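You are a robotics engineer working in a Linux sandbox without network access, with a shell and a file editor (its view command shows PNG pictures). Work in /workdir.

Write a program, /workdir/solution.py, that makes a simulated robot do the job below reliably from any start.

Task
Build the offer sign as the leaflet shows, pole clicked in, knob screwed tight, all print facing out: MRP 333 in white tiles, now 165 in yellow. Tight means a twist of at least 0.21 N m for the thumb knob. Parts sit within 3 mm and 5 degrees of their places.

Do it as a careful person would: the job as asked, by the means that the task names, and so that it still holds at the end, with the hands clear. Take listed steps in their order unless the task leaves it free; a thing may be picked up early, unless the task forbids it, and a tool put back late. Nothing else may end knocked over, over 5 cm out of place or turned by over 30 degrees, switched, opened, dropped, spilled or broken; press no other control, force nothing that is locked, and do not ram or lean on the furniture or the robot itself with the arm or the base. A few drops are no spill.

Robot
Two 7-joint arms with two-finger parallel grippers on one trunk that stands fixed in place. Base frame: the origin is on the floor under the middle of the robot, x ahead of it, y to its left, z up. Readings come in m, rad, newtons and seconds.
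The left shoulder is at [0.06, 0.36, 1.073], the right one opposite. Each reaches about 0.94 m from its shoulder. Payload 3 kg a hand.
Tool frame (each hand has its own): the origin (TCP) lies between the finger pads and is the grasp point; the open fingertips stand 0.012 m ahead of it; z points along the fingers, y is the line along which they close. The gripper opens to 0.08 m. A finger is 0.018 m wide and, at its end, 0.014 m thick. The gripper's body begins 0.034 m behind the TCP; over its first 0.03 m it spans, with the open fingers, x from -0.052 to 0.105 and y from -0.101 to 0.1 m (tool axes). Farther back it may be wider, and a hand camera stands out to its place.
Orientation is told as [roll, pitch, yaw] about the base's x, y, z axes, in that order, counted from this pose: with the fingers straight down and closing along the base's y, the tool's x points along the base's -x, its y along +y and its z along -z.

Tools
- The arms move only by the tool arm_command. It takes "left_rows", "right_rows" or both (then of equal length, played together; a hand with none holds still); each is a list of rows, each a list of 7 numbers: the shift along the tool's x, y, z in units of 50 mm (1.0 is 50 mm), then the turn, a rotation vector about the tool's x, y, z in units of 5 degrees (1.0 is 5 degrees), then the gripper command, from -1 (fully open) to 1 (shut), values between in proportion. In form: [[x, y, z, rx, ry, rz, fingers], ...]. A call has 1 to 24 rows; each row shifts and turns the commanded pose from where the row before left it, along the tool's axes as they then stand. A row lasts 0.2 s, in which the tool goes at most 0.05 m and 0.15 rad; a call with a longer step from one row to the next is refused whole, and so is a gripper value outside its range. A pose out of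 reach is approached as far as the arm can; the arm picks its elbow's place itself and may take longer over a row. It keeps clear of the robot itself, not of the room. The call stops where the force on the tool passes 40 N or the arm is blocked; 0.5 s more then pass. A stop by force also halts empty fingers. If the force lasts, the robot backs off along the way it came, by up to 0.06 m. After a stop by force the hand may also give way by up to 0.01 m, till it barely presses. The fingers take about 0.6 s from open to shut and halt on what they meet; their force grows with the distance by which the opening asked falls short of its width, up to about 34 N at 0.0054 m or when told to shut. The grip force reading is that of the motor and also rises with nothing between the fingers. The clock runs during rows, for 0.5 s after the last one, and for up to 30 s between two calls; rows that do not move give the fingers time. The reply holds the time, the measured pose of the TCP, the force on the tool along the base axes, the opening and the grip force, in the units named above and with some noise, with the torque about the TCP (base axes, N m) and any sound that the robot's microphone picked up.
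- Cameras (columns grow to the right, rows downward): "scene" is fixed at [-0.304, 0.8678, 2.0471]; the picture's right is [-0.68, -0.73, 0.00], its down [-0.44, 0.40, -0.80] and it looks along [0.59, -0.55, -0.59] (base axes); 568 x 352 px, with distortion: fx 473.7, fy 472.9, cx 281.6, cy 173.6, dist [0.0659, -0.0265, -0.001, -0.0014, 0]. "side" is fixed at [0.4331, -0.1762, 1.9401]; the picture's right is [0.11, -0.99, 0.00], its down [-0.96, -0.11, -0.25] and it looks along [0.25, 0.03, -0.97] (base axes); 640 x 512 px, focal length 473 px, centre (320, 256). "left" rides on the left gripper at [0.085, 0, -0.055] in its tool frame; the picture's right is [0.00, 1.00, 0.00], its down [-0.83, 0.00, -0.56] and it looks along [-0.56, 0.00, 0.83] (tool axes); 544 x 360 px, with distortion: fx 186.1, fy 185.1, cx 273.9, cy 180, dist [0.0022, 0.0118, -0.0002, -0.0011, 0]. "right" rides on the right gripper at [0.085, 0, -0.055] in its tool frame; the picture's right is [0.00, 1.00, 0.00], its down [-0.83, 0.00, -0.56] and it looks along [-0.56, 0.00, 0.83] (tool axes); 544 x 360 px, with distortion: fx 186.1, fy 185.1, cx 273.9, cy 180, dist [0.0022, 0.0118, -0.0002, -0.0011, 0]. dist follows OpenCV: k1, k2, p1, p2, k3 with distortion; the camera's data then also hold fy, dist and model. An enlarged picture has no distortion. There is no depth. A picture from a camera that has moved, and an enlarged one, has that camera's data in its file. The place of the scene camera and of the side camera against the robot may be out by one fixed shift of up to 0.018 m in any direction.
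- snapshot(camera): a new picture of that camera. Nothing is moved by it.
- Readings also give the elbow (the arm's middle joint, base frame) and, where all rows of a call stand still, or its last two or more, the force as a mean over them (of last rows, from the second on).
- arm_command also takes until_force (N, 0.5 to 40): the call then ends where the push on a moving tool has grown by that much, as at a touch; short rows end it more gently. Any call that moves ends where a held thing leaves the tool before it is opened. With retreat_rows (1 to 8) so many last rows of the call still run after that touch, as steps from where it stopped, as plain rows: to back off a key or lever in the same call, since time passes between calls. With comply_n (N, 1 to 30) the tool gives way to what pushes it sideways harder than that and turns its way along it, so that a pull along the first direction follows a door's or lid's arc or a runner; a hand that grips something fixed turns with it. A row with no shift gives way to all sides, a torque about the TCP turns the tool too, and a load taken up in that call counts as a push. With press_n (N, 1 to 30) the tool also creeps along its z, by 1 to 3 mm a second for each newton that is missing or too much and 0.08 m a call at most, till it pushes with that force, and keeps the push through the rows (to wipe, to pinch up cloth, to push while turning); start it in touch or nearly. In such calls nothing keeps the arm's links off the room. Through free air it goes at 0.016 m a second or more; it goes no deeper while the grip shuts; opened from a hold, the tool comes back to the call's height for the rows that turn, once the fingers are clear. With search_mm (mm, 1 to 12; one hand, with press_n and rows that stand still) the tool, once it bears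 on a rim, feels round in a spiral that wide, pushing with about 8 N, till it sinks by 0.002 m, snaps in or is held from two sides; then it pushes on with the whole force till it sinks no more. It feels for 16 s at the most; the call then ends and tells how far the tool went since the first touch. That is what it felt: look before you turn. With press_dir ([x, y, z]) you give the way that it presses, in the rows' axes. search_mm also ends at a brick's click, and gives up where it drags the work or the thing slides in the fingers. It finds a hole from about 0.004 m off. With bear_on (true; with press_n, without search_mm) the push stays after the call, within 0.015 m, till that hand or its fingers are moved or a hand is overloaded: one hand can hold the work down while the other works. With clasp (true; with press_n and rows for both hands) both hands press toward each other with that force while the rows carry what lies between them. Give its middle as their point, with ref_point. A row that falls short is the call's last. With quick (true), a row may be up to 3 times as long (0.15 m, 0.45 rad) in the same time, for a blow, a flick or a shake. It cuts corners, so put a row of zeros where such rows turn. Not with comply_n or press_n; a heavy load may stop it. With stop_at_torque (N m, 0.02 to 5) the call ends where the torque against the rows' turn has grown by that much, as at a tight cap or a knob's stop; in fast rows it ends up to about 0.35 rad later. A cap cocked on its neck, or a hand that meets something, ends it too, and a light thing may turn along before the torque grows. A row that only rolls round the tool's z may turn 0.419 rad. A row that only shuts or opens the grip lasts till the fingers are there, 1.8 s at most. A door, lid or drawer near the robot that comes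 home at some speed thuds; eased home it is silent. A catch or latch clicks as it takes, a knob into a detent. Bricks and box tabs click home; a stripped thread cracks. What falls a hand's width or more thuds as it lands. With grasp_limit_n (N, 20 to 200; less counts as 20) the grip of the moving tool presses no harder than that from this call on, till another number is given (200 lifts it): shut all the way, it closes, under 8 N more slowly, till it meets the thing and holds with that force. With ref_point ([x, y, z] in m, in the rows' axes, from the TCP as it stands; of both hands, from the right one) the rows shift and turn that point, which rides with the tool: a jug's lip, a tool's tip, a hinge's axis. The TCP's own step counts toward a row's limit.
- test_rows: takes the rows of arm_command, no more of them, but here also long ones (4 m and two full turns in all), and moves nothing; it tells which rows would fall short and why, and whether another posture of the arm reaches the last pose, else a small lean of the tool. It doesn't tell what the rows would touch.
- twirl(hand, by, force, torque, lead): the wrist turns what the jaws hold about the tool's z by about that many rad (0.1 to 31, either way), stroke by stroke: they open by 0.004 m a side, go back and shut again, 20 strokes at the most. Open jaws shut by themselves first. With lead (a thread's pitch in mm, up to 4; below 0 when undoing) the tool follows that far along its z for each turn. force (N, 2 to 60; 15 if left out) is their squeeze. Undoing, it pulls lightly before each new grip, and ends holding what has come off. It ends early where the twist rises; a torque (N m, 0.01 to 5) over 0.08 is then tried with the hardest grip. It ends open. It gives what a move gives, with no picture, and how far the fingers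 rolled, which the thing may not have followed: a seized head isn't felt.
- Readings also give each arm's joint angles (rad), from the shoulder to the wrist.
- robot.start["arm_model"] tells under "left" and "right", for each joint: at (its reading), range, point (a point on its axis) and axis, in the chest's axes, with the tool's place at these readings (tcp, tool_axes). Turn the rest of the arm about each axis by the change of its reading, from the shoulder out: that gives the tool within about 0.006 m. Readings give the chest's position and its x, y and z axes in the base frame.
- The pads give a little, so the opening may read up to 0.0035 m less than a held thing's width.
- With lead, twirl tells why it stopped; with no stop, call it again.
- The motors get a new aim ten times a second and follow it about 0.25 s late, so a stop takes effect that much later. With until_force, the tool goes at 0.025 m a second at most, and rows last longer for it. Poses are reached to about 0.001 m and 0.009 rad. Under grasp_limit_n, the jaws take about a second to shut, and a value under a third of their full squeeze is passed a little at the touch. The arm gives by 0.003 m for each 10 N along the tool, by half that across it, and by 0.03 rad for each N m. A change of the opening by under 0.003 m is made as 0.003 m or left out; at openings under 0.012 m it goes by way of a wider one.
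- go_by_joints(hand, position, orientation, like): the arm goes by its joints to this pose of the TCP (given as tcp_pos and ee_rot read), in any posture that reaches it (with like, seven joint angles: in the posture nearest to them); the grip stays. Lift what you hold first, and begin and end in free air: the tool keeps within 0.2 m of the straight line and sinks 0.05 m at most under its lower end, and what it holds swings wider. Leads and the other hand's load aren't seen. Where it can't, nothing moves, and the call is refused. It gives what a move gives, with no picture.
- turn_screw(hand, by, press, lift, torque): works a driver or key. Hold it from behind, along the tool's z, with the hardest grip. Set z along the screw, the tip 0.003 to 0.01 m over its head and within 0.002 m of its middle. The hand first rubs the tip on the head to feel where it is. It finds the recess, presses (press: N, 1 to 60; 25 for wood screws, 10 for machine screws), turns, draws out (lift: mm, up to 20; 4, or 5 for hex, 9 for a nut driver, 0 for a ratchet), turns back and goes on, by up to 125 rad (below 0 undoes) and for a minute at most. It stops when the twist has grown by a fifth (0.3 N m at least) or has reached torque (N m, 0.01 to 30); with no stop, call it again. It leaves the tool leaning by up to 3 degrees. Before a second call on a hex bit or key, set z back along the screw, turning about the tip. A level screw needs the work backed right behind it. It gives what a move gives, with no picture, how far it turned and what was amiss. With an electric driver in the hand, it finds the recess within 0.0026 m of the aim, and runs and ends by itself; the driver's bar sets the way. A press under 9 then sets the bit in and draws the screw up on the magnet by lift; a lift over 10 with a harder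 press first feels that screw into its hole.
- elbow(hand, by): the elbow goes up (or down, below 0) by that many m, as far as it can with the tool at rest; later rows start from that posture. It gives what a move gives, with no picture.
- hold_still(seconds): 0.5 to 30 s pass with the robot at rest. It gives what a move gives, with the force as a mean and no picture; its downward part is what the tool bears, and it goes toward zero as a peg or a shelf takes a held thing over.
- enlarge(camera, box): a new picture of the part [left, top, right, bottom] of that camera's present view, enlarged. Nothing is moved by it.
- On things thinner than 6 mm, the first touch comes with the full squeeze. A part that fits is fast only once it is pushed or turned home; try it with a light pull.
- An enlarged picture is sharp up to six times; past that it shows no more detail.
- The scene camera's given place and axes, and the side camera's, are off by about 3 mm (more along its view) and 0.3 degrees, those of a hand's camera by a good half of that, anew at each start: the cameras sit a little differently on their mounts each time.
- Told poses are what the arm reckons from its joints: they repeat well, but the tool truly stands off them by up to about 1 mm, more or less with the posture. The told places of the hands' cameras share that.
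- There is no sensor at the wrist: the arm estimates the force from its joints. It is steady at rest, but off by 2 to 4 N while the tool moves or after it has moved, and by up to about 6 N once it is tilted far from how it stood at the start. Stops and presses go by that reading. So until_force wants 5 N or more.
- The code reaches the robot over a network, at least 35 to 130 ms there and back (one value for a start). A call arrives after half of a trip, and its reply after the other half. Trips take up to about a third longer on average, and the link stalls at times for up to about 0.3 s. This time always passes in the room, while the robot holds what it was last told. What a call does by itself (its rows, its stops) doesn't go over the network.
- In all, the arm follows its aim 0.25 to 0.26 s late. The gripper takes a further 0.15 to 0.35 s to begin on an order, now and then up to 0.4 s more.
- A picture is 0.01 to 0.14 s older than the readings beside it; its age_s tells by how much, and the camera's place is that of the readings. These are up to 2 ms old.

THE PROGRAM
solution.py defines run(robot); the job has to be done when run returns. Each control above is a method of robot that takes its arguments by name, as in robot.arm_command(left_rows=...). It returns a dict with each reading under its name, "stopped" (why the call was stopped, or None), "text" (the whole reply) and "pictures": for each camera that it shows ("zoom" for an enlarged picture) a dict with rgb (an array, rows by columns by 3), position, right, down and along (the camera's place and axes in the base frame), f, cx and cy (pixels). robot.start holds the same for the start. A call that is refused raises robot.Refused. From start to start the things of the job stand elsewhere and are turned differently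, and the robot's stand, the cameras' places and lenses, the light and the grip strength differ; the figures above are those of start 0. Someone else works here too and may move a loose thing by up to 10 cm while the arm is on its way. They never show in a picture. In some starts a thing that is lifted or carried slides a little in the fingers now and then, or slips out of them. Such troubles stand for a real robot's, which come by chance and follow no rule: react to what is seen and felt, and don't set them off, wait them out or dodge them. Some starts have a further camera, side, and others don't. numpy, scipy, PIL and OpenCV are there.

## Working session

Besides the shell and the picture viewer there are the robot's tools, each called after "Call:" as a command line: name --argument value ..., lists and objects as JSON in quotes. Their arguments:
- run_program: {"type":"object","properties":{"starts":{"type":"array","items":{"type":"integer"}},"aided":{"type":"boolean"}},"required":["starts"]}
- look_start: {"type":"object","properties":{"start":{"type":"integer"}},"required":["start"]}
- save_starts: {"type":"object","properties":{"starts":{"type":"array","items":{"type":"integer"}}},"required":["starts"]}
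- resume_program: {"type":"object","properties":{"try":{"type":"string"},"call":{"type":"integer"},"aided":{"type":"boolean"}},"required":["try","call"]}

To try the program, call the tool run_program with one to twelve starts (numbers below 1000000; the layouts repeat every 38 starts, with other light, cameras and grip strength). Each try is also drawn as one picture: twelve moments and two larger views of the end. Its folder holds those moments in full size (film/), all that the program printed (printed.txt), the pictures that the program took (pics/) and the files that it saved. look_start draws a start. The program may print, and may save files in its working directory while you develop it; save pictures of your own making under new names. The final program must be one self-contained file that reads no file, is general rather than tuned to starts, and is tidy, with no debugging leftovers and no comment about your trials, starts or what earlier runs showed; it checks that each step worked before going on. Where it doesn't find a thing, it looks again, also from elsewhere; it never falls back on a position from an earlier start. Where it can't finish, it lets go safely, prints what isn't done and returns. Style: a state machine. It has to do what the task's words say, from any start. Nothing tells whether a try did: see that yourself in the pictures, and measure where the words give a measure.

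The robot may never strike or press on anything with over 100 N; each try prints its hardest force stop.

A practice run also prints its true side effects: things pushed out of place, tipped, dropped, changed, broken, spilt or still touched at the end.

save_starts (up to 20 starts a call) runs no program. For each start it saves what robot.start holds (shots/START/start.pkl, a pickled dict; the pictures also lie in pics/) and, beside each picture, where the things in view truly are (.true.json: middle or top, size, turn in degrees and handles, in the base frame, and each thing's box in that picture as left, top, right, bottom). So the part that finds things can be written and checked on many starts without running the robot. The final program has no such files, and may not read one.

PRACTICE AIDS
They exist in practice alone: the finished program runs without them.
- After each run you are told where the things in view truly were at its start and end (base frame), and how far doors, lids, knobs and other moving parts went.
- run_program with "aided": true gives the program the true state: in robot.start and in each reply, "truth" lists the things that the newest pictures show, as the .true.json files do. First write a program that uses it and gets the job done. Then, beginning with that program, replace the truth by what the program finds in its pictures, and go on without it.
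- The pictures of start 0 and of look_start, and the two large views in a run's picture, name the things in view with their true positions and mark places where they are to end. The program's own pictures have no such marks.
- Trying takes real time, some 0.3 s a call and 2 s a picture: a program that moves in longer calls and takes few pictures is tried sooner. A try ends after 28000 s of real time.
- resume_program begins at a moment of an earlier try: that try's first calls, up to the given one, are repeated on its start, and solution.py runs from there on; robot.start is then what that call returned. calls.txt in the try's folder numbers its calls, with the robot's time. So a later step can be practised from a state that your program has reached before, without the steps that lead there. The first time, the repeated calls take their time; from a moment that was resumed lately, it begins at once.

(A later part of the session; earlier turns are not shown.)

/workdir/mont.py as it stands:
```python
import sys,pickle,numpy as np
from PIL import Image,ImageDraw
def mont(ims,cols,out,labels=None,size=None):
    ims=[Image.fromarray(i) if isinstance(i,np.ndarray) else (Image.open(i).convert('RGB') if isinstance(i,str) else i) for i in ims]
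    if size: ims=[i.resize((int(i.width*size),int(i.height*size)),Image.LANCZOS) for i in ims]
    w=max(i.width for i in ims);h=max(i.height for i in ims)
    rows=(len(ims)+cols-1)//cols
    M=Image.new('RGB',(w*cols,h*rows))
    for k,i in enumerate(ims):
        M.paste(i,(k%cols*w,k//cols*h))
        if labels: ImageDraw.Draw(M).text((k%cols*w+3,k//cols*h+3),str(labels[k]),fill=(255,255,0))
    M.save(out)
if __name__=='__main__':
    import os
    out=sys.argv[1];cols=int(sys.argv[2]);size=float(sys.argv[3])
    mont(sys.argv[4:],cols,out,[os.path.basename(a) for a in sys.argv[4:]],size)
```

Call:
run_program --starts '[37,0,1,2]' --aided true

```text
start 37: the program ran to its end; ended at 775 s after 448 calls; force stops 0; side effects: none; picture: runs/029_start37/film.png
truly, at the start (base frame, m): sign foot middle [0.606, -0.075, 0.9], turned -87.0 degrees; sign frame middle [0.664, -0.303, 0.944], turned -90.0 degrees; name plate middle [0.545, -0.255, 0.906], turned -90.0 degrees; offer disc middle [0.565, -0.365, 0.929], turned -90.0 degrees; white number three tile middle [0.552, 0.349, 0.905], turned -90.0 degrees; white number three tile middle [0.552, 0.235, 0.905], turned -90.0 degrees; white number three tile middle [0.552, 0.121, 0.905], turned -90.0 degrees; yellow number one tile middle [0.608, 0.235, 0.914], turned -90.0 degrees; yellow number six tile middle [0.608, 0.121, 0.914], turned -90.0 degrees; yellow number five tile middle [0.608, 0.349, 0.914], turned -90.0 degrees; sign pole middle [0.7, -0.443, 0.974], turned -90.0 degrees; thumb knob middle [0.522, -0.523, 0.888], turned -163.0 degrees; price card middle [0.866, 0.339, 1.214], turned -90.0 degrees; sign parts holder middle [0.62, -0.325, 0.895], turned -90.0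 degrees; offer sign leaflet middle [0.78, 0.292, 1.009], turned -78.0 degrees; yellow number seven tile middle [0.608, 0.292, 0.914], turned -90.0 degrees
truly, at the end (base frame, m): sign foot middle [0.606, -0.075, 0.9], turned -87.0 degrees; sign frame middle [0.616, -0.075, 1.003], turned -87.0 degrees; name plate middle [0.625, -0.03, 1.071], turned -87.0 degrees; offer disc middle [0.631, -0.14, 1.094], turned -87.0 degrees; white number three tile middle [0.604, -0.08, 1.028], turned -87.0 degrees; white number three tile middle [0.607, -0.156, 1.028], turned -87.0 degrees; white number three tile middle [0.605, -0.118, 1.028], turned -87.0 degrees; yellow number one tile middle [0.579, -0.058, 0.977], turned -87.0 degrees; yellow number six tile middle [0.581, -0.105, 0.977], turned -87.0 degrees; yellow number five tile middle [0.583, -0.154, 0.977], turned -87.0 degrees; sign pole middle [0.648, -0.073, 0.979], turned -87.0 degrees; thumb knob middle [0.647, -0.074, 1.073], turned -179.0 degrees; white number eight tile middle [0.552, 0.292, 0.905], turned -90.0 degrees; yellow number seven tile middle [0.608, 0.292, 0.914], turned -90.0 degrees; sign parts holder middle [0.621, -0.325, 0.895], turned -90.0 degrees; number tile holder middle [0.58, 0.235, 0.887], turned -90.0 degrees
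truly, parts that move: spray bottle trigger turns from 0 (shut) to 20 (open) degrees: -0 at the start, -0 to -0 on the way, -0 at the end
Setback: the name plate does not sit home.
Setback: the disc is not where it was.
Setback: the yellow tile does not sit home.
Setback: the right arm has no free way.
Setback: the right arm has no free way.
Setback: the right arm has no free way.
Setback: the right arm has no free way.
Setback: the right arm has no free way.
Setback: the right arm has no free way.
Setback: the right arm has no free way.
Setback: the right arm has no free way.
Not done: yellow 5 in the now row.

start 0: the program ran to its end; ended at 765 s after 343 calls; force stops 0; side effects: none; picture: runs/029_start0/film.png
truly, at the start (base frame, m): sign foot middle [0.785, -0.107, 0.9], turned -101.0 degrees; sign frame middle [0.814, -0.353, 0.944], turned -90.0 degrees; name plate middle [0.695, -0.305, 0.906], turned -90.0 degrees; offer disc middle [0.715, -0.415, 0.929], turned -90.0 degrees; white number three tile middle [0.702, 0.299, 0.905], turned -90.0 degrees; white number three tile middle [0.702, 0.185, 0.905], turned -90.0 degrees; white number three tile middle [0.702, 0.071, 0.905], turned -90.0 degrees; yellow number one tile middle [0.758, 0.185, 0.914], turned -90.0 degrees; yellow number six tile middle [0.758, 0.071, 0.914], turned -90.0 degrees; yellow number five tile middle [0.758, 0.299, 0.914], turned -90.0 degrees; sign pole middle [0.85, -0.493, 0.974], turned -90.0 degrees; thumb knob middle [0.657, -0.395, 0.888], turned -45.0 degrees; white number eight tile middle [0.702, 0.242, 0.905], turned -90.0 degrees; white number two tile middle [0.702, 0.128, 0.905], turned -90.0 degrees; yellow number seven tile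 middle [0.758, 0.242, 0.914], turned -90.0 degrees; yellow number eight tile middle [0.758, 0.128, 0.914], turned -90.0 degrees
truly, at the end (base frame, m): sign foot middle [0.698, -0.169, 0.904], turned -102.0 degrees; sign frame middle [0.709, -0.167, 1.007], turned -102.0 degrees; name plate middle [0.685, -0.328, 0.906], turned -85.0 degrees; offer disc middle [0.715, -0.435, 0.929], turned -85.0 degrees; white number three tile middle [0.702, 0.299, 0.905], turned -90.0 degrees; white number three tile middle [0.702, 0.185, 0.905], turned -90.0 degrees; white number three tile middle [0.702, 0.071, 0.905], turned -90.0 degrees; yellow number one tile middle [0.758, 0.185, 0.914], turned -90.0 degrees; yellow number six tile middle [0.758, 0.071, 0.914], turned -90.0 degrees; yellow number five tile middle [0.758, 0.299, 0.914], turned -90.0 degrees; sign pole middle [0.739, -0.175, 0.983], turned -102.0 degrees; thumb knob middle [0.649, -0.398, 0.89], turned -84.0 degrees
truly, parts that move: spray bottle trigger turns from 0 (shut) to 20 (open) degrees: -0 at the start, -0 to -0 on the way, -0 at the end
Setback: the knob did not go in.
Setback: the frame is not where it was.
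Setback: no camera can be brought there.
Setback: no camera can be brought there.
Setback: no camera can be brought there.
Setback: no camera can be brought there.
Setback: no camera can be brought there.
Setback: no camera can be brought there.
Setback: no camera can be brought there.
Not done: knob screwed tight; yellow 1 in the now row; yellow 6 in the now row; yellow 5 in the now row; white 3 in the MRP row; white 3 in the MRP row; white 3 in the MRP row; name plate in the frame; disc in the frame.

start 1: the program crashed; ended at 104 s after 59 calls; force stops 0; side effects: none; picture: runs/029_start1/film.png
truly, at the start (base frame, m): sign foot middle [0.759, -0.046, 0.9], turned -91.0 degrees; sign frame middle [0.761, -0.287, 0.944], turned -93.0 degrees; name plate middle [0.644, -0.234, 0.906], turned -93.0 degrees; offer disc middle [0.659, -0.344, 0.929], turned -93.0 degrees; white number three tile middle [0.652, 0.349, 0.905], turned -90.0 degrees; white number three tile middle [0.652, 0.235, 0.905], turned -90.0 degrees; white number three tile middle [0.652, 0.121, 0.905], turned -90.0 degrees; yellow number one tile middle [0.708, 0.235, 0.914], turned -90.0 degrees; yellow number six tile middle [0.708, 0.121, 0.914], turned -90.0 degrees; yellow number five tile middle [0.708, 0.349, 0.914], turned -90.0 degrees; sign pole middle [0.79, -0.429, 0.974], turned -93.0 degrees; thumb knob middle [0.913, -0.4, 0.888], turned -25.0 degrees; white number two tile middle [0.652, 0.178, 0.905], turned -90.0 degrees; white number eight tile middle [0.652, 0.292, 0.905], turned -90.0 degrees; yellow number eight tile middle [0.708, 0.178, 0.914], turned -90.0 degrees; yellow number seven tile middle [0.708, 0.292, 0.914], turned -90.0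 degrees
truly, at the end (base frame, m): sign foot middle [0.759, -0.046, 0.9], turned -91.0 degrees; sign frame middle [0.761, -0.287, 0.944], turned -93.0 degrees; name plate middle [0.644, -0.234, 0.906], turned -93.0 degrees; offer disc middle [0.659, -0.344, 0.929], turned -93.0 degrees; white number three tile middle [0.652, 0.349, 0.905], turned -90.0 degrees; white number three tile middle [0.652, 0.235, 0.905], turned -90.0 degrees; white number three tile middle [0.652, 0.121, 0.905], turned -90.0 degrees; yellow number one tile middle [0.708, 0.235, 0.914], turned -90.0 degrees; yellow number six tile middle [0.708, 0.121, 0.914], turned -90.0 degrees; yellow number five tile middle [0.708, 0.349, 0.914], turned -90.0 degrees; sign pole middle [0.79, -0.429, 0.974], turned -93.0 degrees; thumb knob middle [0.913, -0.4, 0.888], turned -25.0 degrees; price card middle [0.966, -0.455, 1.215], turned -90.0 degrees; sponge middle [0.885, -0.26, 0.892]; sign parts holder middle [0.716, -0.307, 0.895], turned -93.0 degrees; bleach cap middle [1.076, -0.412, 1.072], turned -50.0 degrees
truly, parts that move: spray bottle trigger turns from 0 (shut) to 20 (open) degrees: -0 at the start, -0 to -0 on the way, -0 at the end
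Setback: a digit is missing from the rack.
Traceback (most recent call last):
  File "solution.py", line 2020, in run
    Job(robot).run()
    ~~~~~~~~~~~~~~^^
  File "solution.py", line 1655, in run
    state = state()
  File "solution.py", line 2108, in outer
    try: r=inner(self,*a)
           ~~~~~^^^^^^^^^
  File "solution.py", line 1755, in plan_pull
    trials.append((self.rehearse(pull), pull, move))
                   ~~~~~~~~~~~~~^^^^^^
  File "solution.py", line 1772, in rehearse
    move = next_move(world, self.arms, parts, step.seat) if parts[0].known else None
                                                            ~~~~~^^^
IndexError: list index out of range

start 2: the program ran to its end; ended at 1392 s after 802 calls; force stops 0; side effects: none; picture: runs/029_start2/film.png
truly, at the start (base frame, m): sign foot middle [0.764, 0.04, 0.9], turned -75.0 degrees; sign frame middle [0.814, -0.203, 0.944], turned -90.0 degrees; name plate middle [0.695, -0.155, 0.906], turned -90.0 degrees; offer disc middle [0.715, -0.265, 0.929], turned -90.0 degrees; white number three tile middle [0.702, 0.449, 0.905], turned -90.0 degrees; white number three tile middle [0.702, 0.335, 0.905], turned -90.0 degrees; white number three tile middle [0.702, 0.221, 0.905], turned -90.0 degrees; yellow number one tile middle [0.758, 0.335, 0.914], turned -90.0 degrees; yellow number six tile middle [0.758, 0.221, 0.914], turned -90.0 degrees; yellow number five tile middle [0.758, 0.449, 0.914], turned -90.0 degrees; sign pole middle [0.85, -0.343, 0.974], turned -90.0 degrees; thumb knob middle [0.882, -0.422, 0.888], turned 46.0 degrees; white number eight tile middle [0.702, 0.392, 0.905], turned -90.0 degrees; white number two tile middle [0.702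, 0.278, 0.905], turned -90.0 degrees; yellow number seven tile middle [0.758, 0.392, 0.914], turned -90.0 degrees; number tile holder middle [0.73, 0.335, 0.887], turned -90.0 degrees
truly, at the end (base frame, m): sign foot middle [0.698, 0.045, 0.9], turned -74.0 degrees; sign frame middle [0.708, 0.048, 1.003], turned -74.0 degrees; name plate middle [0.706, 0.093, 1.071], turned -74.0 degrees; offer disc middle [0.715, -0.257, 0.925], turned -90.0 degrees; white number three tile middle [0.697, 0.039, 1.028], turned -74.0 degrees; white number three tile middle [0.707, 0.003, 1.028], turned -74.0 degrees; white number three tile middle [0.717, -0.033, 1.028], turned -74.0 degrees; yellow number one tile middle [0.667, 0.056, 0.977], turned -74.0 degrees; yellow number six tile middle [0.68, 0.009, 0.977], turned -74.0 degrees; yellow number five tile middle [0.693, -0.037, 0.977], turned -74.0 degrees; sign pole middle [0.738, 0.057, 0.979], turned -74.0 degrees; thumb knob middle [0.738, 0.057, 1.073], turned 39.0 degrees; sign parts holder middle [0.77, -0.225, 0.895], turned -90.0 degrees; sponge middle [0.935, -0.16, 0.892]; price card middle [1.016, -0.355, 1.215], turned -90.0 degrees; spray bottle trigger middle [0.935, -0.584, 1.101], turned to -0.0 degrees (shut 0.0, open 20.0)
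truly, parts that move: spray bottle trigger turns from 0 (shut) to 20 (open) degrees: -0 at the start, -0 to -0 on the way, -0 at the end
Setback: the pole did not go in.
Setback: the pole did not go in.
Setback: the pole did not go in.
Setback: the pole did not go in.
Setback: the pole did not go in.
Setback: the pole did not go in.
Setback: the pole did not go in.
Setback: the pole did not go in.
Setback: the fingers met something over the yellow tile.
Setback: the fingers met something over the yellow tile.
Setback: the disc did not go in.
Setback: the disc did not go in.
Setback: the disc did not go in.
Setback: the disc did not go in.
Setback: the disc did not go in.
Setback: the disc did not go in.
Setback: the disc did not go in.
Setback: the disc did not go in.
Setback: the right arm fell short.
Setback: the right arm has no free way.
Not done: disc in the frame.
```

```bash
cd /workdir && echo == 0; sed -n '/approach right knob/,$p' runs/029_start0/log.txt | cut -c1-420 | head -44
```

```text
== 0
#110 175s/247s approach right knob  lean 10 cost 0.11 -> frame
      o038 fit knob 0.74 moved [-0.2  0.2  0.2] 0.0deg  err [0.2 0.  0.4] h-36 tilt0 
      o039 fit knob 0.64 moved [ 0.4 -0.1  0.2] 0.0deg  err [ 0.6 -0.   0.6] h-36 tilt0 
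#116 186s/255s grasp 
      gap 27.2
#121 192s/260s carry 
#122 197s/266s align 
      o040 held knob 0.63/0.63 moved [-0.3 -0.   0.2] 0.3deg  err [-0.5  0.9  0.3] h-37 tilt0
      o041 fit frame 0.55 moved [-0.5  1.1 -0.2] 1.2deg  err [-0.5 -0.1  1.2] h-0 tilt1 
#130 203s/273s insert 
       right arm_command #131 ['stopped in row 5 (right hand): touch; the commanded pose now'] [0.6, 0.9, 2.3] 0.0268
      press 9 {'search_mm': 4} [ 8.7 -3.3 -0.4] ["right joints allow a turn about the tool's z of: [2.094, -4.014]", 'the right tool went since the first touch: [0.0088, -0.0032, -0.0002]']
   SETBACK the knob did not go in height 7.0
#133 222s/311s recover 
#137 226s/319s carry 
#139 228s/322s align 
      o042 held knob 0.30/0.74 moved [ 1.6  0.3 -2.3] 10.0deg  err [0.3 0.4 0.7] h-44 tilt10
      o043 fit frame 0.17 moved [1.6 0.6 1.3] 1.2deg  err [-11.9   1.5 -11.5] h-8 tilt11 FAILED
   SETBACK the frame is not where it was 
#141 228s/324s recover 
#143 230s/330s search foot
      find foot nothing
      find foot nothing
      find foot nothing
      o044 find foot 0.06 [577.2 -76.4 875.7] h-174.0 t0.0  err [-79.1  97.   -4.1] h-162 tilt2 4s
      o045 find foot 0.17 [567.7 37.4 875.7] h-179.7 t0.0  err [-88.3 206.6  -4.1] h-168 tilt2 3s
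      o046 find foot 0.18 [524.1 16.3 875.7] h179.5 t0.0  err [-131.9  184.9   -4.1] h-169 tilt2 1s
      o047 find foot 0.10 [802.3 -111.1 875.7] h-51.8 t0.0  err [78.4 90.9 -4.1] h-40 tilt2 3s
      find foot nothing
      find foot nothing
      find foot nothing
      o048 find foot 0.24 [750.6 -134.1 875.7] h-9.9 t0.0  err [11.2 42.2 -4.1] h2 tilt2 3s
      find foot nothing
   SETBACK no camera can be brought there 
#172 310s/476s recover 
#174 314s/480s search foot
      o049 find foot 0.05 [566.8 -90.1 875.7] h-158.7 t0.0  err [-92.1  94.2  -4.1] h-147 tilt2 3s
      find foot nothing
      find foot nothing
      o050 find foot 0.06 [576.8 -78.8 875.7] h-174.1 t0.0  err [-79.4  94.5  -4.1] h-162 tilt2 4s
      o051 find foot 0.19 [568.6 35.3 875.7] h179.3 t0.0  err [-87.4 203.8  -4.1] h-169 tilt2 3s
      o052 find foot 0.17 [525.5 10.7 875.7] h179.4 t0.0  err [-130.5  179.3   -4.1] h-169 tilt2 1s
      o053 find foot 0.16 [810.6 -140.6 875.7] h-15.0 t0.0  err [72.1 39.3 -4.1] h-3 tilt2 3s
      find foot nothing
```

View /workdir/runs/029_start0/film.png

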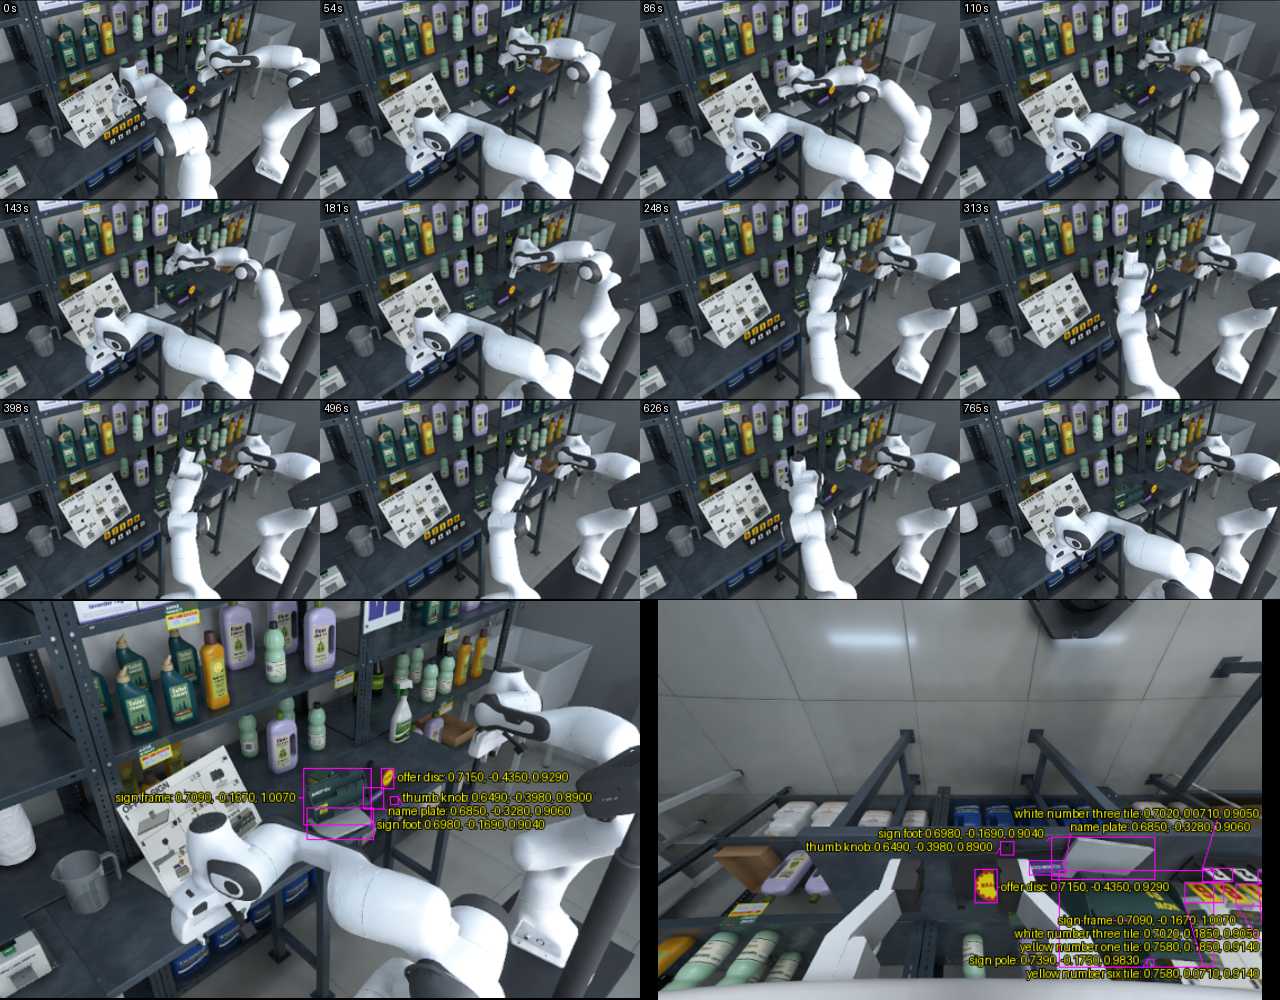

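```bash
cd /workdir && R=runs/029_start0; python3 mont.py v/a.png 1 1.4 $R/o041* $R/o043*; echo == 2; grep -n -A200 "approach right pole" runs/029_start2/log.txt | cut -c1-330 | head -40;  echo; grep -n -B8 -A4 "met something" runs/029_start2/log.txt | cut -c1-200 | head -34; grep -n -A26 "approach right disc" runs/029_start2/log.txt | cut -c1-330 | head -30; grep "go failed" runs/029*/log.txt
```

```text
== 2
56:#76 146s/221s approach right pole  lean 20 cost 0.22 -> foot
57-      o032 fit pole 0.64 moved [ 0.8  0.  -0.1] 0.2deg  err [ 0.6 -0.6  0.8] h-0 tilt0 
58-      o033 fit pole 0.64 moved [ 0.3 -0.3 -0.3] 0.3deg  err [ 0.9 -0.9  0.5] h-0 tilt0 
59-#82 159s/229s grasp 
60-      gap 16.0
61-#90 168s/236s carry 
62-#91 173s/241s align 
63-      o034 held pole 0.66/0.75 moved [ 1.5  0.9 -2.1] 6.8deg  err [ 2.2  0.4 -2. ] h0 tilt0
64-      o035 fit foot 0.60 moved [ 0.1 -0.8  0. ] 0.2deg  err [-0.5 -0.4 -0.2] h0 tilt0 
65-#97 177s/246s insert 
66-       right arm_command #98 ['stopped in row 7 (right hand): touch; the commanded pose now'] [-2.2, -0.3, 2.4] 0.016
67-      press 9 {'search_mm': 4} [-0.5  3.4 -1. ] ["right joints allow a turn about the tool's z of: [2.094, -4.363]", 'the right tool went since the first touch: [-0.0001, 0.003, -0.0009]']
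68-   SETBACK the pole did not go in height 32.8
69-#100 197s/271s recover 
70-#104 202s/277s carry 
71-#105 202s/277s align 
72-      o036 held pole 0.71/0.73 moved [ 0.9 -0.7  1.3] 0.9deg  err [ 4.7  1.1 -1.8] h0 tilt6
73-      o037 fit foot 0.59 moved [ 0.3 -0.4  0. ] 0.0deg  err [-0.2 -0.8 -0.2] h-0 tilt0 
74-#113 208s/285s insert 
75-       right arm_command #114 ['stopped in row 7 (right hand): touch; the commanded pose now'] [-1.3, -1.6, 1.5] 0.016
76-       right arm_command #115 ['stopped in row 10 (right hand): it sank and bears again, or '] [-1.4, 0.4, 1.4] 0.016
77-      press 9 {'search_mm': 4} [  4.7   2.6 -19.6] ["right joints allow a turn about the tool's z of: [2.094, -4.363]", 'the right tool went since the first touch: [0.0048, 0.0032, -0.006]', 'stopped in row 10 (right hand): it sank and bears again, or is held from two sides; the commanded pose is now the measured one']
78-   SETBACK the pole did not go in height 13.9
79-#115 219s/299s recover 
80-#120 225s/306s carry 
81-#121 226s/306s align 
82-      o038 held pole 0.75/0.78 moved [-1.2  0.4  0.9] 0.7deg  err [ 6.3  1.9 -0.7] h-0 tilt3
83-      o039 fit foot 0.58 moved [-0.2  0.2 -0. ] 0.0deg  err [-0.4 -0.6 -0.2] h0 tilt0 
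84-#126 229s/311s insert 
85-       right arm_command #127 ['stopped in row 13 (right hand): touch; the commanded pose no'] [-2.4, -0.1, 3.0] 0.016
86-       right arm_command #128 ['stopped in row 10 (right hand): it sank and bears again, or '] [-1.4, -0.8, 1.3] 0.016
87-      press 9 {'search_mm': 4} [ 3.4  1.  -6.3] ["right joints allow a turn about the tool's z of: [2.094, -4.363]", 'the right tool went since the first touch: [0.0037, 0.0011, -0.0061]', 'stopped in row 10 (right hand): it sank and bears again, or is held from two sides; the commanded pose is now the measured one']
88-   SETBACK the pole did not go in height 11.9
89-#128 242s/330s recover 
90-#133 248s/338s carry 
91-#134 249s/339s align 
92-      o040 held pole 0.79/0.81 moved [0.2 0.2 0.1] 0.5deg  err [ 6.6  1.6 -0.4] h0 tilt4
93-      o041 fit foot 0.58 moved [-0.  -0.1 -0.1] 0.0deg  err [-0.5 -0.7 -0.2] h0 tilt0 
94-#137 251s/342s insert 
95-       right arm_command #138 ['stopped in row 14 (right hand): touch; the commanded pose no'] [-2.2, 0.9, 3.4] 0.016

221-       left arm_command #347 ['stopped in row 10 (left hand): touch; the commanded pose now'] [-0.8, -2.3, 0.1] 0.0035
222-      height -0.0 [-0.8 -2.3  0.1]
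223-#347 726s/906s release 
224-#349 728s/909s approach left yellow tile 6 lean 28 cost 0.03 -> frame
225-      o074 fit yellow tile 0.86 moved [-0.6  0.9 -0.3] 0.4deg  err [ 0.2 -0.   0.3] h-0 tilt0 
226-      o075 fit yellow tile 0.86 moved [ 0.1 -0.1  0.1] 0.2deg  err [ 0.3 -0.1  0.4] h-0 tilt0 
227-#355 735s/915s grasp 
228-       left arm_command #361 ['stopped in row 3 (left hand): touch; the commanded pose now '] [0.7, -1.2, 0.0] 0.0433
229:   SETBACK the fingers met something over the yellow tile 
230-#361 741s/919s recover 
231-#364 744s/923s search tile rack
232-      o076 find tile rack 0.54 [729.7 335.4 876.0] h0.3 t0.0  2s
233-      o077 find tile rack 0.59 [729.7 335.4 876.0] h0.3 t0.0  1s
--
245-       left arm_command #394 ['stopped in row 9 (left hand): touch; the commanded pose now '] [1.7, -0.9, -0.1] 0.0035
246-      height 1.1 [ 1.7 -0.9 -0.1]
247-#394 775s/959s release 
248-#396 778s/962s approach left yellow tile 6 lean 28 cost 0.03 -> frame
249-      o082 fit yellow tile 0.84 moved [-0.1  1.8 -0.4] 0.4deg  err [-0.   0.1  0.3] h1 tilt0 
250-      o083 fit yellow tile 0.85 moved [ 0.1  0.  -0.1] 0.2deg  err [0.1 0.1 0.2] h1 tilt0 
251-#402 785s/968s grasp 
252-       left arm_command #407 ['stopped in row 3 (left hand): touch; the commanded pose now '] [3.0, -1.6, -0.5] 0.0433
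253:   SETBACK the fingers met something over the yellow tile 
254-#407 790s/972s recover 
255-#410 793s/974s search tile rack
256-      o084 find tile rack 0.51 [729.8 335.4 876.0] h0.3 t0.0  2s
257-      o085 find tile rack 0.56 [729.6 335.8 876.0] h0.2 t0.0  1s
381:#653 1105s/1331s approach right disc  lean 27 cost 0.62 -> frame
382-      o124 fit disc 0.81 moved [-0.  -2.2  0.7] 0.2deg  err [-0.3 -3.   1.7] h-0 tilt0 
383-      o125 fit disc 0.71 moved [-0.1 -2.4 -0.3] 0.3deg  err [-0.4 -5.3  1.3] h0 tilt0 
384-#658 1111s/1336s grasp 
385-      gap 4.3
386-#666 1120s/1343s carry 
387-#667 1124s/1348s align 
388-      o126 held disc 0.67/0.67 moved [ 0.2 -0.1  0.2] 0.2deg  err [ 1.5 -5.5  1.2] h-0 tilt0
389-      o127 fit frame 0.38 moved [ 0.1 -0.7  0.2] 0.5deg  err [-0.2 -1.2 -0.5] h0 tilt0 
390-#673 1128s/1354s insert 
391-       right arm_command #674 ['stopped in row 7 (right hand): touch; the commanded pose now'] [1.8, -0.6, 2.1] 0.0043
392-      press 9 {'search_mm': 4} [-0.6  4.2 -5.6] ["right joints allow a turn about the tool's z of: [3.665, -2.094]", 'the right tool went since the first touch: [-0.0006, 0.0038, -0.0055]']
393-   SETBACK the disc did not go in height 10.5
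394-#676 1148s/1393s recover 
395-#680 1152s/1400s carry 
396-#681 1153s/1401s align 
397-      o128 held disc 0.58/0.58 moved [ 0.2 -0.1  0.3] 0.4deg  err [ 2.8 -9.2 -3.3] h-0 tilt9
398-      o129 fit frame 0.38 moved [ 0.1 -0.1 -0.3] 0.1deg  err [-0.1 -1.3 -0.8] h-0 tilt0 
399-#687 1157s/1408s insert 
400-       right arm_command #688 ['stopped in row 9 (right hand): touch; the commanded pose now'] [1.2, 1.0, 1.8] 0.0043
401-      press 9 {'search_mm': 4} [ 4.1  3.1 -2. ] ["right joints allow a turn about the tool's z of: [3.665, -2.094]", 'the right tool went since the first touch: [0.0047, 0.0033, -0.0019]']
402-   SETBACK the disc did not go in height 9.4
403-#690 1178s/1449s recover 
404-#694 1182s/1457s carry 
405-#695 1183s/1458s align 
406-      o130 held disc 0.69/0.71 moved [-0.2 -0.2  0.6] 0.5deg  err [  2.1 -10.5  -6.2] h-0 tilt12
407-      o131 fit frame 0.41 moved [-0.2 -0.  -0. ] 0.1deg  err [-0.2 -1.3 -0.8] h0 tilt0 
runs/029_start2/log.txt:      go failed right [ 737.2  -19.6 1124. ] miss [-7.7 -4.   4.5] 6.9deg spare -11 twist 29 swing [-18.3  -5.3   0. ] q [0.58, 0.94, -0.18, 0.47, -0.06, 1.77, -1.4]
```

View /workdir/v/a.png

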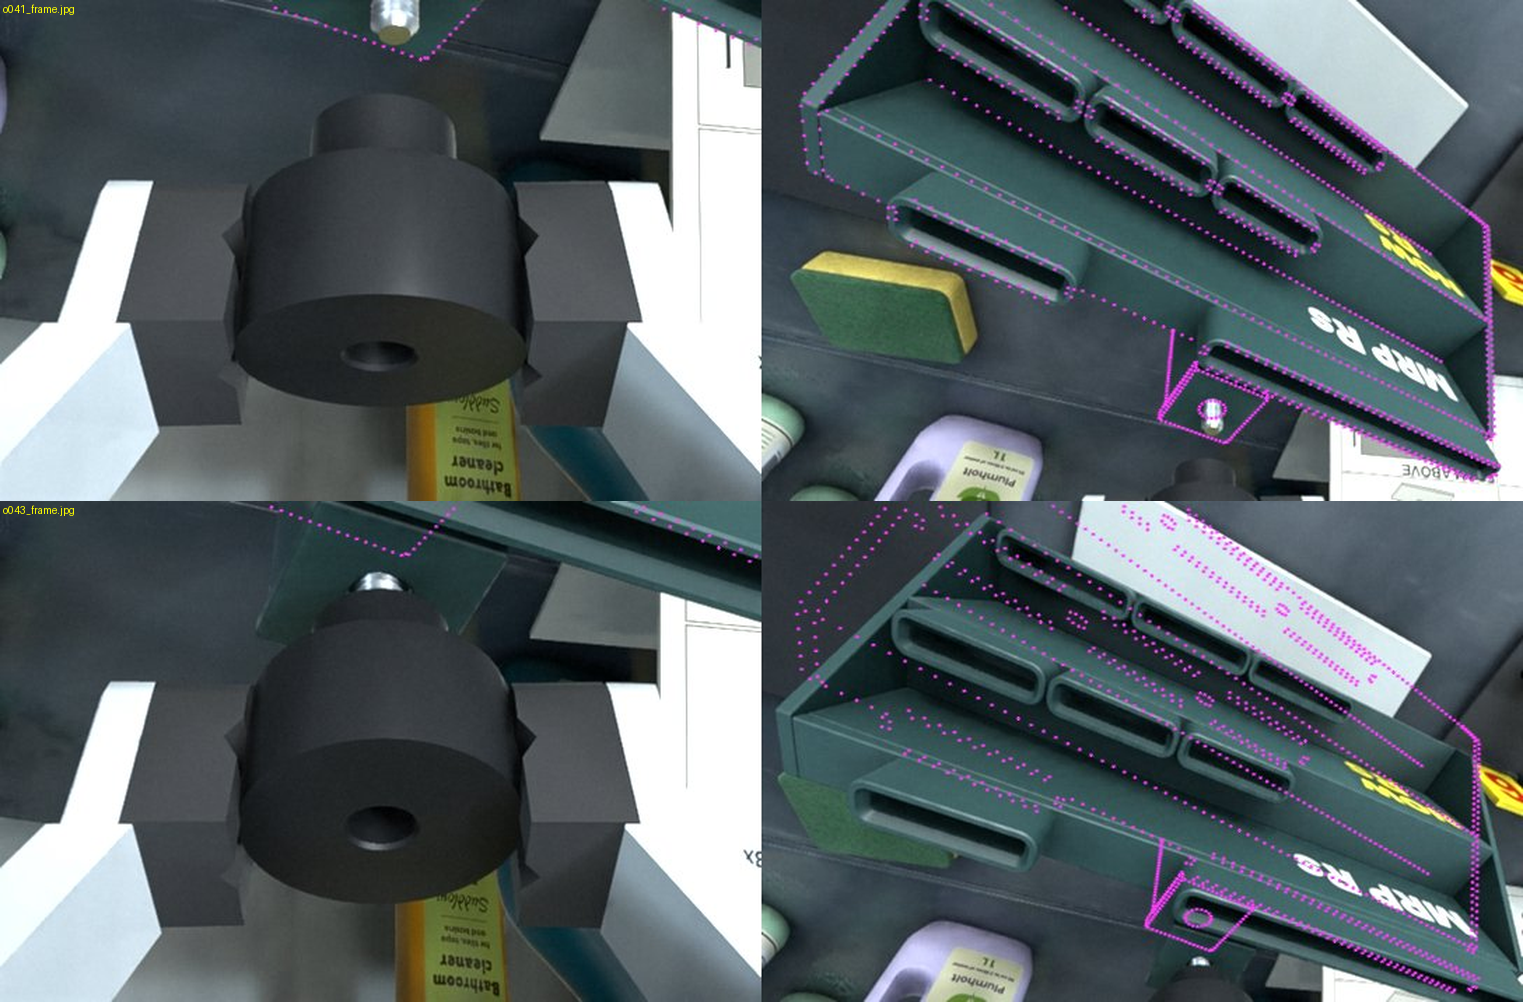

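```bash
cd /workdir
R=runs/029_start2; python3 mont.py v/a.png 3 1 $R/o034* $R/o075* $R/o083* $R/o124* $R/o125* $R/o126*;  sed -n '/approach right name/,$p' runs/029_start37/log.txt | cut -c1-170 | head -64; grep -n -A28 "read_tiles" runs/029_start1/log.txt | cut -c1-120 | head -14
```

```text
#352 637s/769s approach right name plate  lean 0 cost 0.00 -> frame
      o076 fit name plate 0.75 moved [-1.8  0.7  0.5] 0.2deg  err [-0.6  0.5  1.4] h0 tilt0 
      o077 fit name plate 0.71 moved [-0.2 -0.2  0.1] 0.0deg  err [-0.8  0.4  1.5] h0 tilt0 
#358 648s/777s grasp 
      gap 3.5
#366 656s/783s carry 
#367 659s/787s align 
      o078 held name plate 0.50/0.49 moved [-0.2 -0.4 -0.5] 0.5deg  err [-0.5  0.7  0.6] h-0 tilt0
      o079 fit frame 0.49 moved [-0.6  0.7 -0. ] 0.3deg  err [-0.2  1.3 -0.1] h-0 tilt0 
#371 662s/791s insert 
      height 1.1 [-1.8 -0.3  9. ]
#372 664s/796s release 
#375 668s/800s verify 
      o080 fit name plate 0.58 moved [-0.  -0.7  2.8] 0.3deg  err [-0.8  0.1  2. ] h-0 tilt0 
   SETBACK the name plate does not sit home 
#376 668s/801s recover 
#378 671s/802s press_home 
#383 677s/807s verify 
      o081 fit name plate 0.59 moved [ 0.4 -0.7  2.4] 0.4deg  err [-0.4  0.1  1.6] h-0 tilt0 
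      misfit 0.8 2.4 0.4
#384 677s/808s approach right disc  lean 0 cost 0.00 -> frame
      o082 fit disc 0.45 moved [2.5 0.6 0. ] 0.3deg  err [3.7 0.5 0.9] h-0 tilt0 
      o083 fit disc 0.42 moved [-0.7  1.4  0.3] 1.1deg  err [3.  1.9 1.2] h1 tilt0 FAILED
   SETBACK the disc is not where it was 
#388 683s/812s recover 
#392 687s/815s search parts holder
      o084 find parts holder 0.37 [619.9 -326.9 876.0] h-0.9 t0.0  err [-0.1 -1.9  0. ] h-1 tilt0 1s
      o085 find parts holder 0.42 [618.7 -325.5 876.0] h0.1 t0.0  err [-1.3 -0.5  0. ] h0 tilt0 1s
      look_for parts holder True 0.38  err [-1.1 -0.7  0. ] h0 tilt0
#398 694s/823s approach right disc  lean 0 cost 0.01 -> frame
      o086 fit disc 0.45 moved [2.2 0.4 0. ] 0.4deg  err [3.6 0.4 0.5] h-0 tilt0 
      o087 fit disc 0.44 moved [0.1 0.  0. ] 0.4deg  err [3.6 0.4 0.5] h-0 tilt0 
#402 701s/827s grasp 
      gap 4.3
#410 709s/833s carry 
#411 713s/838s align 
      o088 held disc 0.52/0.51 moved [-0.6  0.   0.3] 0.5deg  err [-1.4  0.6  1. ] h1 tilt0
      o089 fit frame 0.39 moved [-0.3  0.   0.1] 0.2deg  err [-0.5  1.3 -0. ] h-0 tilt0 
#419 718s/845s insert 
      height 0.8 [-1.4 -2.8  8.1]
#420 721s/851s release 
#423 725s/855s verify 
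      o090 fit disc 0.51 moved [ 1.8 -0.5  1.6] 0.8deg  err [0.1 0.6 1.2] h-1 tilt1 
      misfit 1.9 1.6 0.8
#424 725s/856s inspect 
      o091 fit frame 0.56 moved [1.6 0.2 1. ] 1.7deg  err [1.1 1.5 1. ] h-2 tilt0 
      o092 fit yellow tile 0.90 moved [-1.  -1.5  1.6] 1.4deg  err [-0.5  0.4  2.3] h-1 tilt0 
      o093 fit yellow tile 0.89 moved [ 0.5 -0.6  0.9] 1.8deg  err [0.  0.5 2.4] h-1 tilt0 
      o094 fit yellow tile 0.89 moved [ 2.2 -1.7 -0.7] 1.7deg  err [0.8 0.7 1.5] h-0 tilt0 
   SETBACK the yellow tile does not sit home 
#429 730s/861s recover 
#431 733s/862s press_home 
   SETBACK the right arm has no free way 
#431 733s/865s recover 
#433 738s/868s press_home 
   SETBACK the right arm has no free way 
#433 738s/870s recover 
#435 743s/873s press_home 
   SETBACK the right arm has no free way 
#435 743s/876s recover 
#437 747s/878s press_home 
   SETBACK the right arm has no free way 
#437 747s/881s recover 
#439 752s/884s press_home 
11:#16 40s/99s read_tiles 
12-      o007 fit white tile 0.77 moved [-0.1 -0.1 -0.1] 0.4deg  err [-0.8 -0.3  0.1] h0 tilt0 
13-      o008 fit white tile 0.72 moved [-0.1  0.2 -0. ] 0.3deg  err [-0.7  0.   0.2] h0 tilt0 
14-      o009 fit white tile 0.79 moved [-0.4  0.2  0.4] 0.1deg  err [-0.9  0.1  0.6] h0 tilt0 
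15-      o010 fit white tile 0.76 moved [-0.2  0.2  0. ] 0.3deg  err [-0.6  0.1  0.2] h-0 tilt0 
16-      o011 fit white tile 0.80 moved [-0.1  0.5 -0.1] 0.4deg  err [-0.5  0.3  0.1] h-0 tilt0 
17-      o012 fit yellow tile 0.59 moved [-1.6 -1.7 -0.1] 0.8deg  err [-2.3 -1.8  0.1] h1 tilt0 
18-      o013 fit yellow tile 0.67 moved [-1.1 -0.4 -0.3] 0.7deg  err [-1.6 -0.5 -0.1] h1 tilt0 
19-      o014 fit yellow tile 0.80 moved [-1.8  0.1  0. ] 0.2deg  err [-2.3  0.   0.2] h0 tilt0 
20-      o015 fit yellow tile 0.80 moved [-0.4  0.3  0.1] 0.8deg  err [-0.9  0.2  0.3] h-1 tilt0 
21-      o016 fit yellow tile 0.55 moved [-0.9  1.  -0.2] 0.6deg  err [-1.3  0.9 -0. ] h-1 tilt0 
22-      o017 fit white tile 0.67 moved [-0.2 -0.3 -0.2] 0.1deg  err [-1.  -0.5 -0.1] h0 tilt0 
23-      o018 fit white tile 0.72 moved [-0.3 -0.4  0.1] 0.6deg  err [-1.  -0.4  0.2] h1 tilt0 
24-      o019 fit white tile 0.84 moved [-1.2 -0.5  0.5] 0.4deg  err [-2.1 -0.4  1.1] h-0 tilt0 
```

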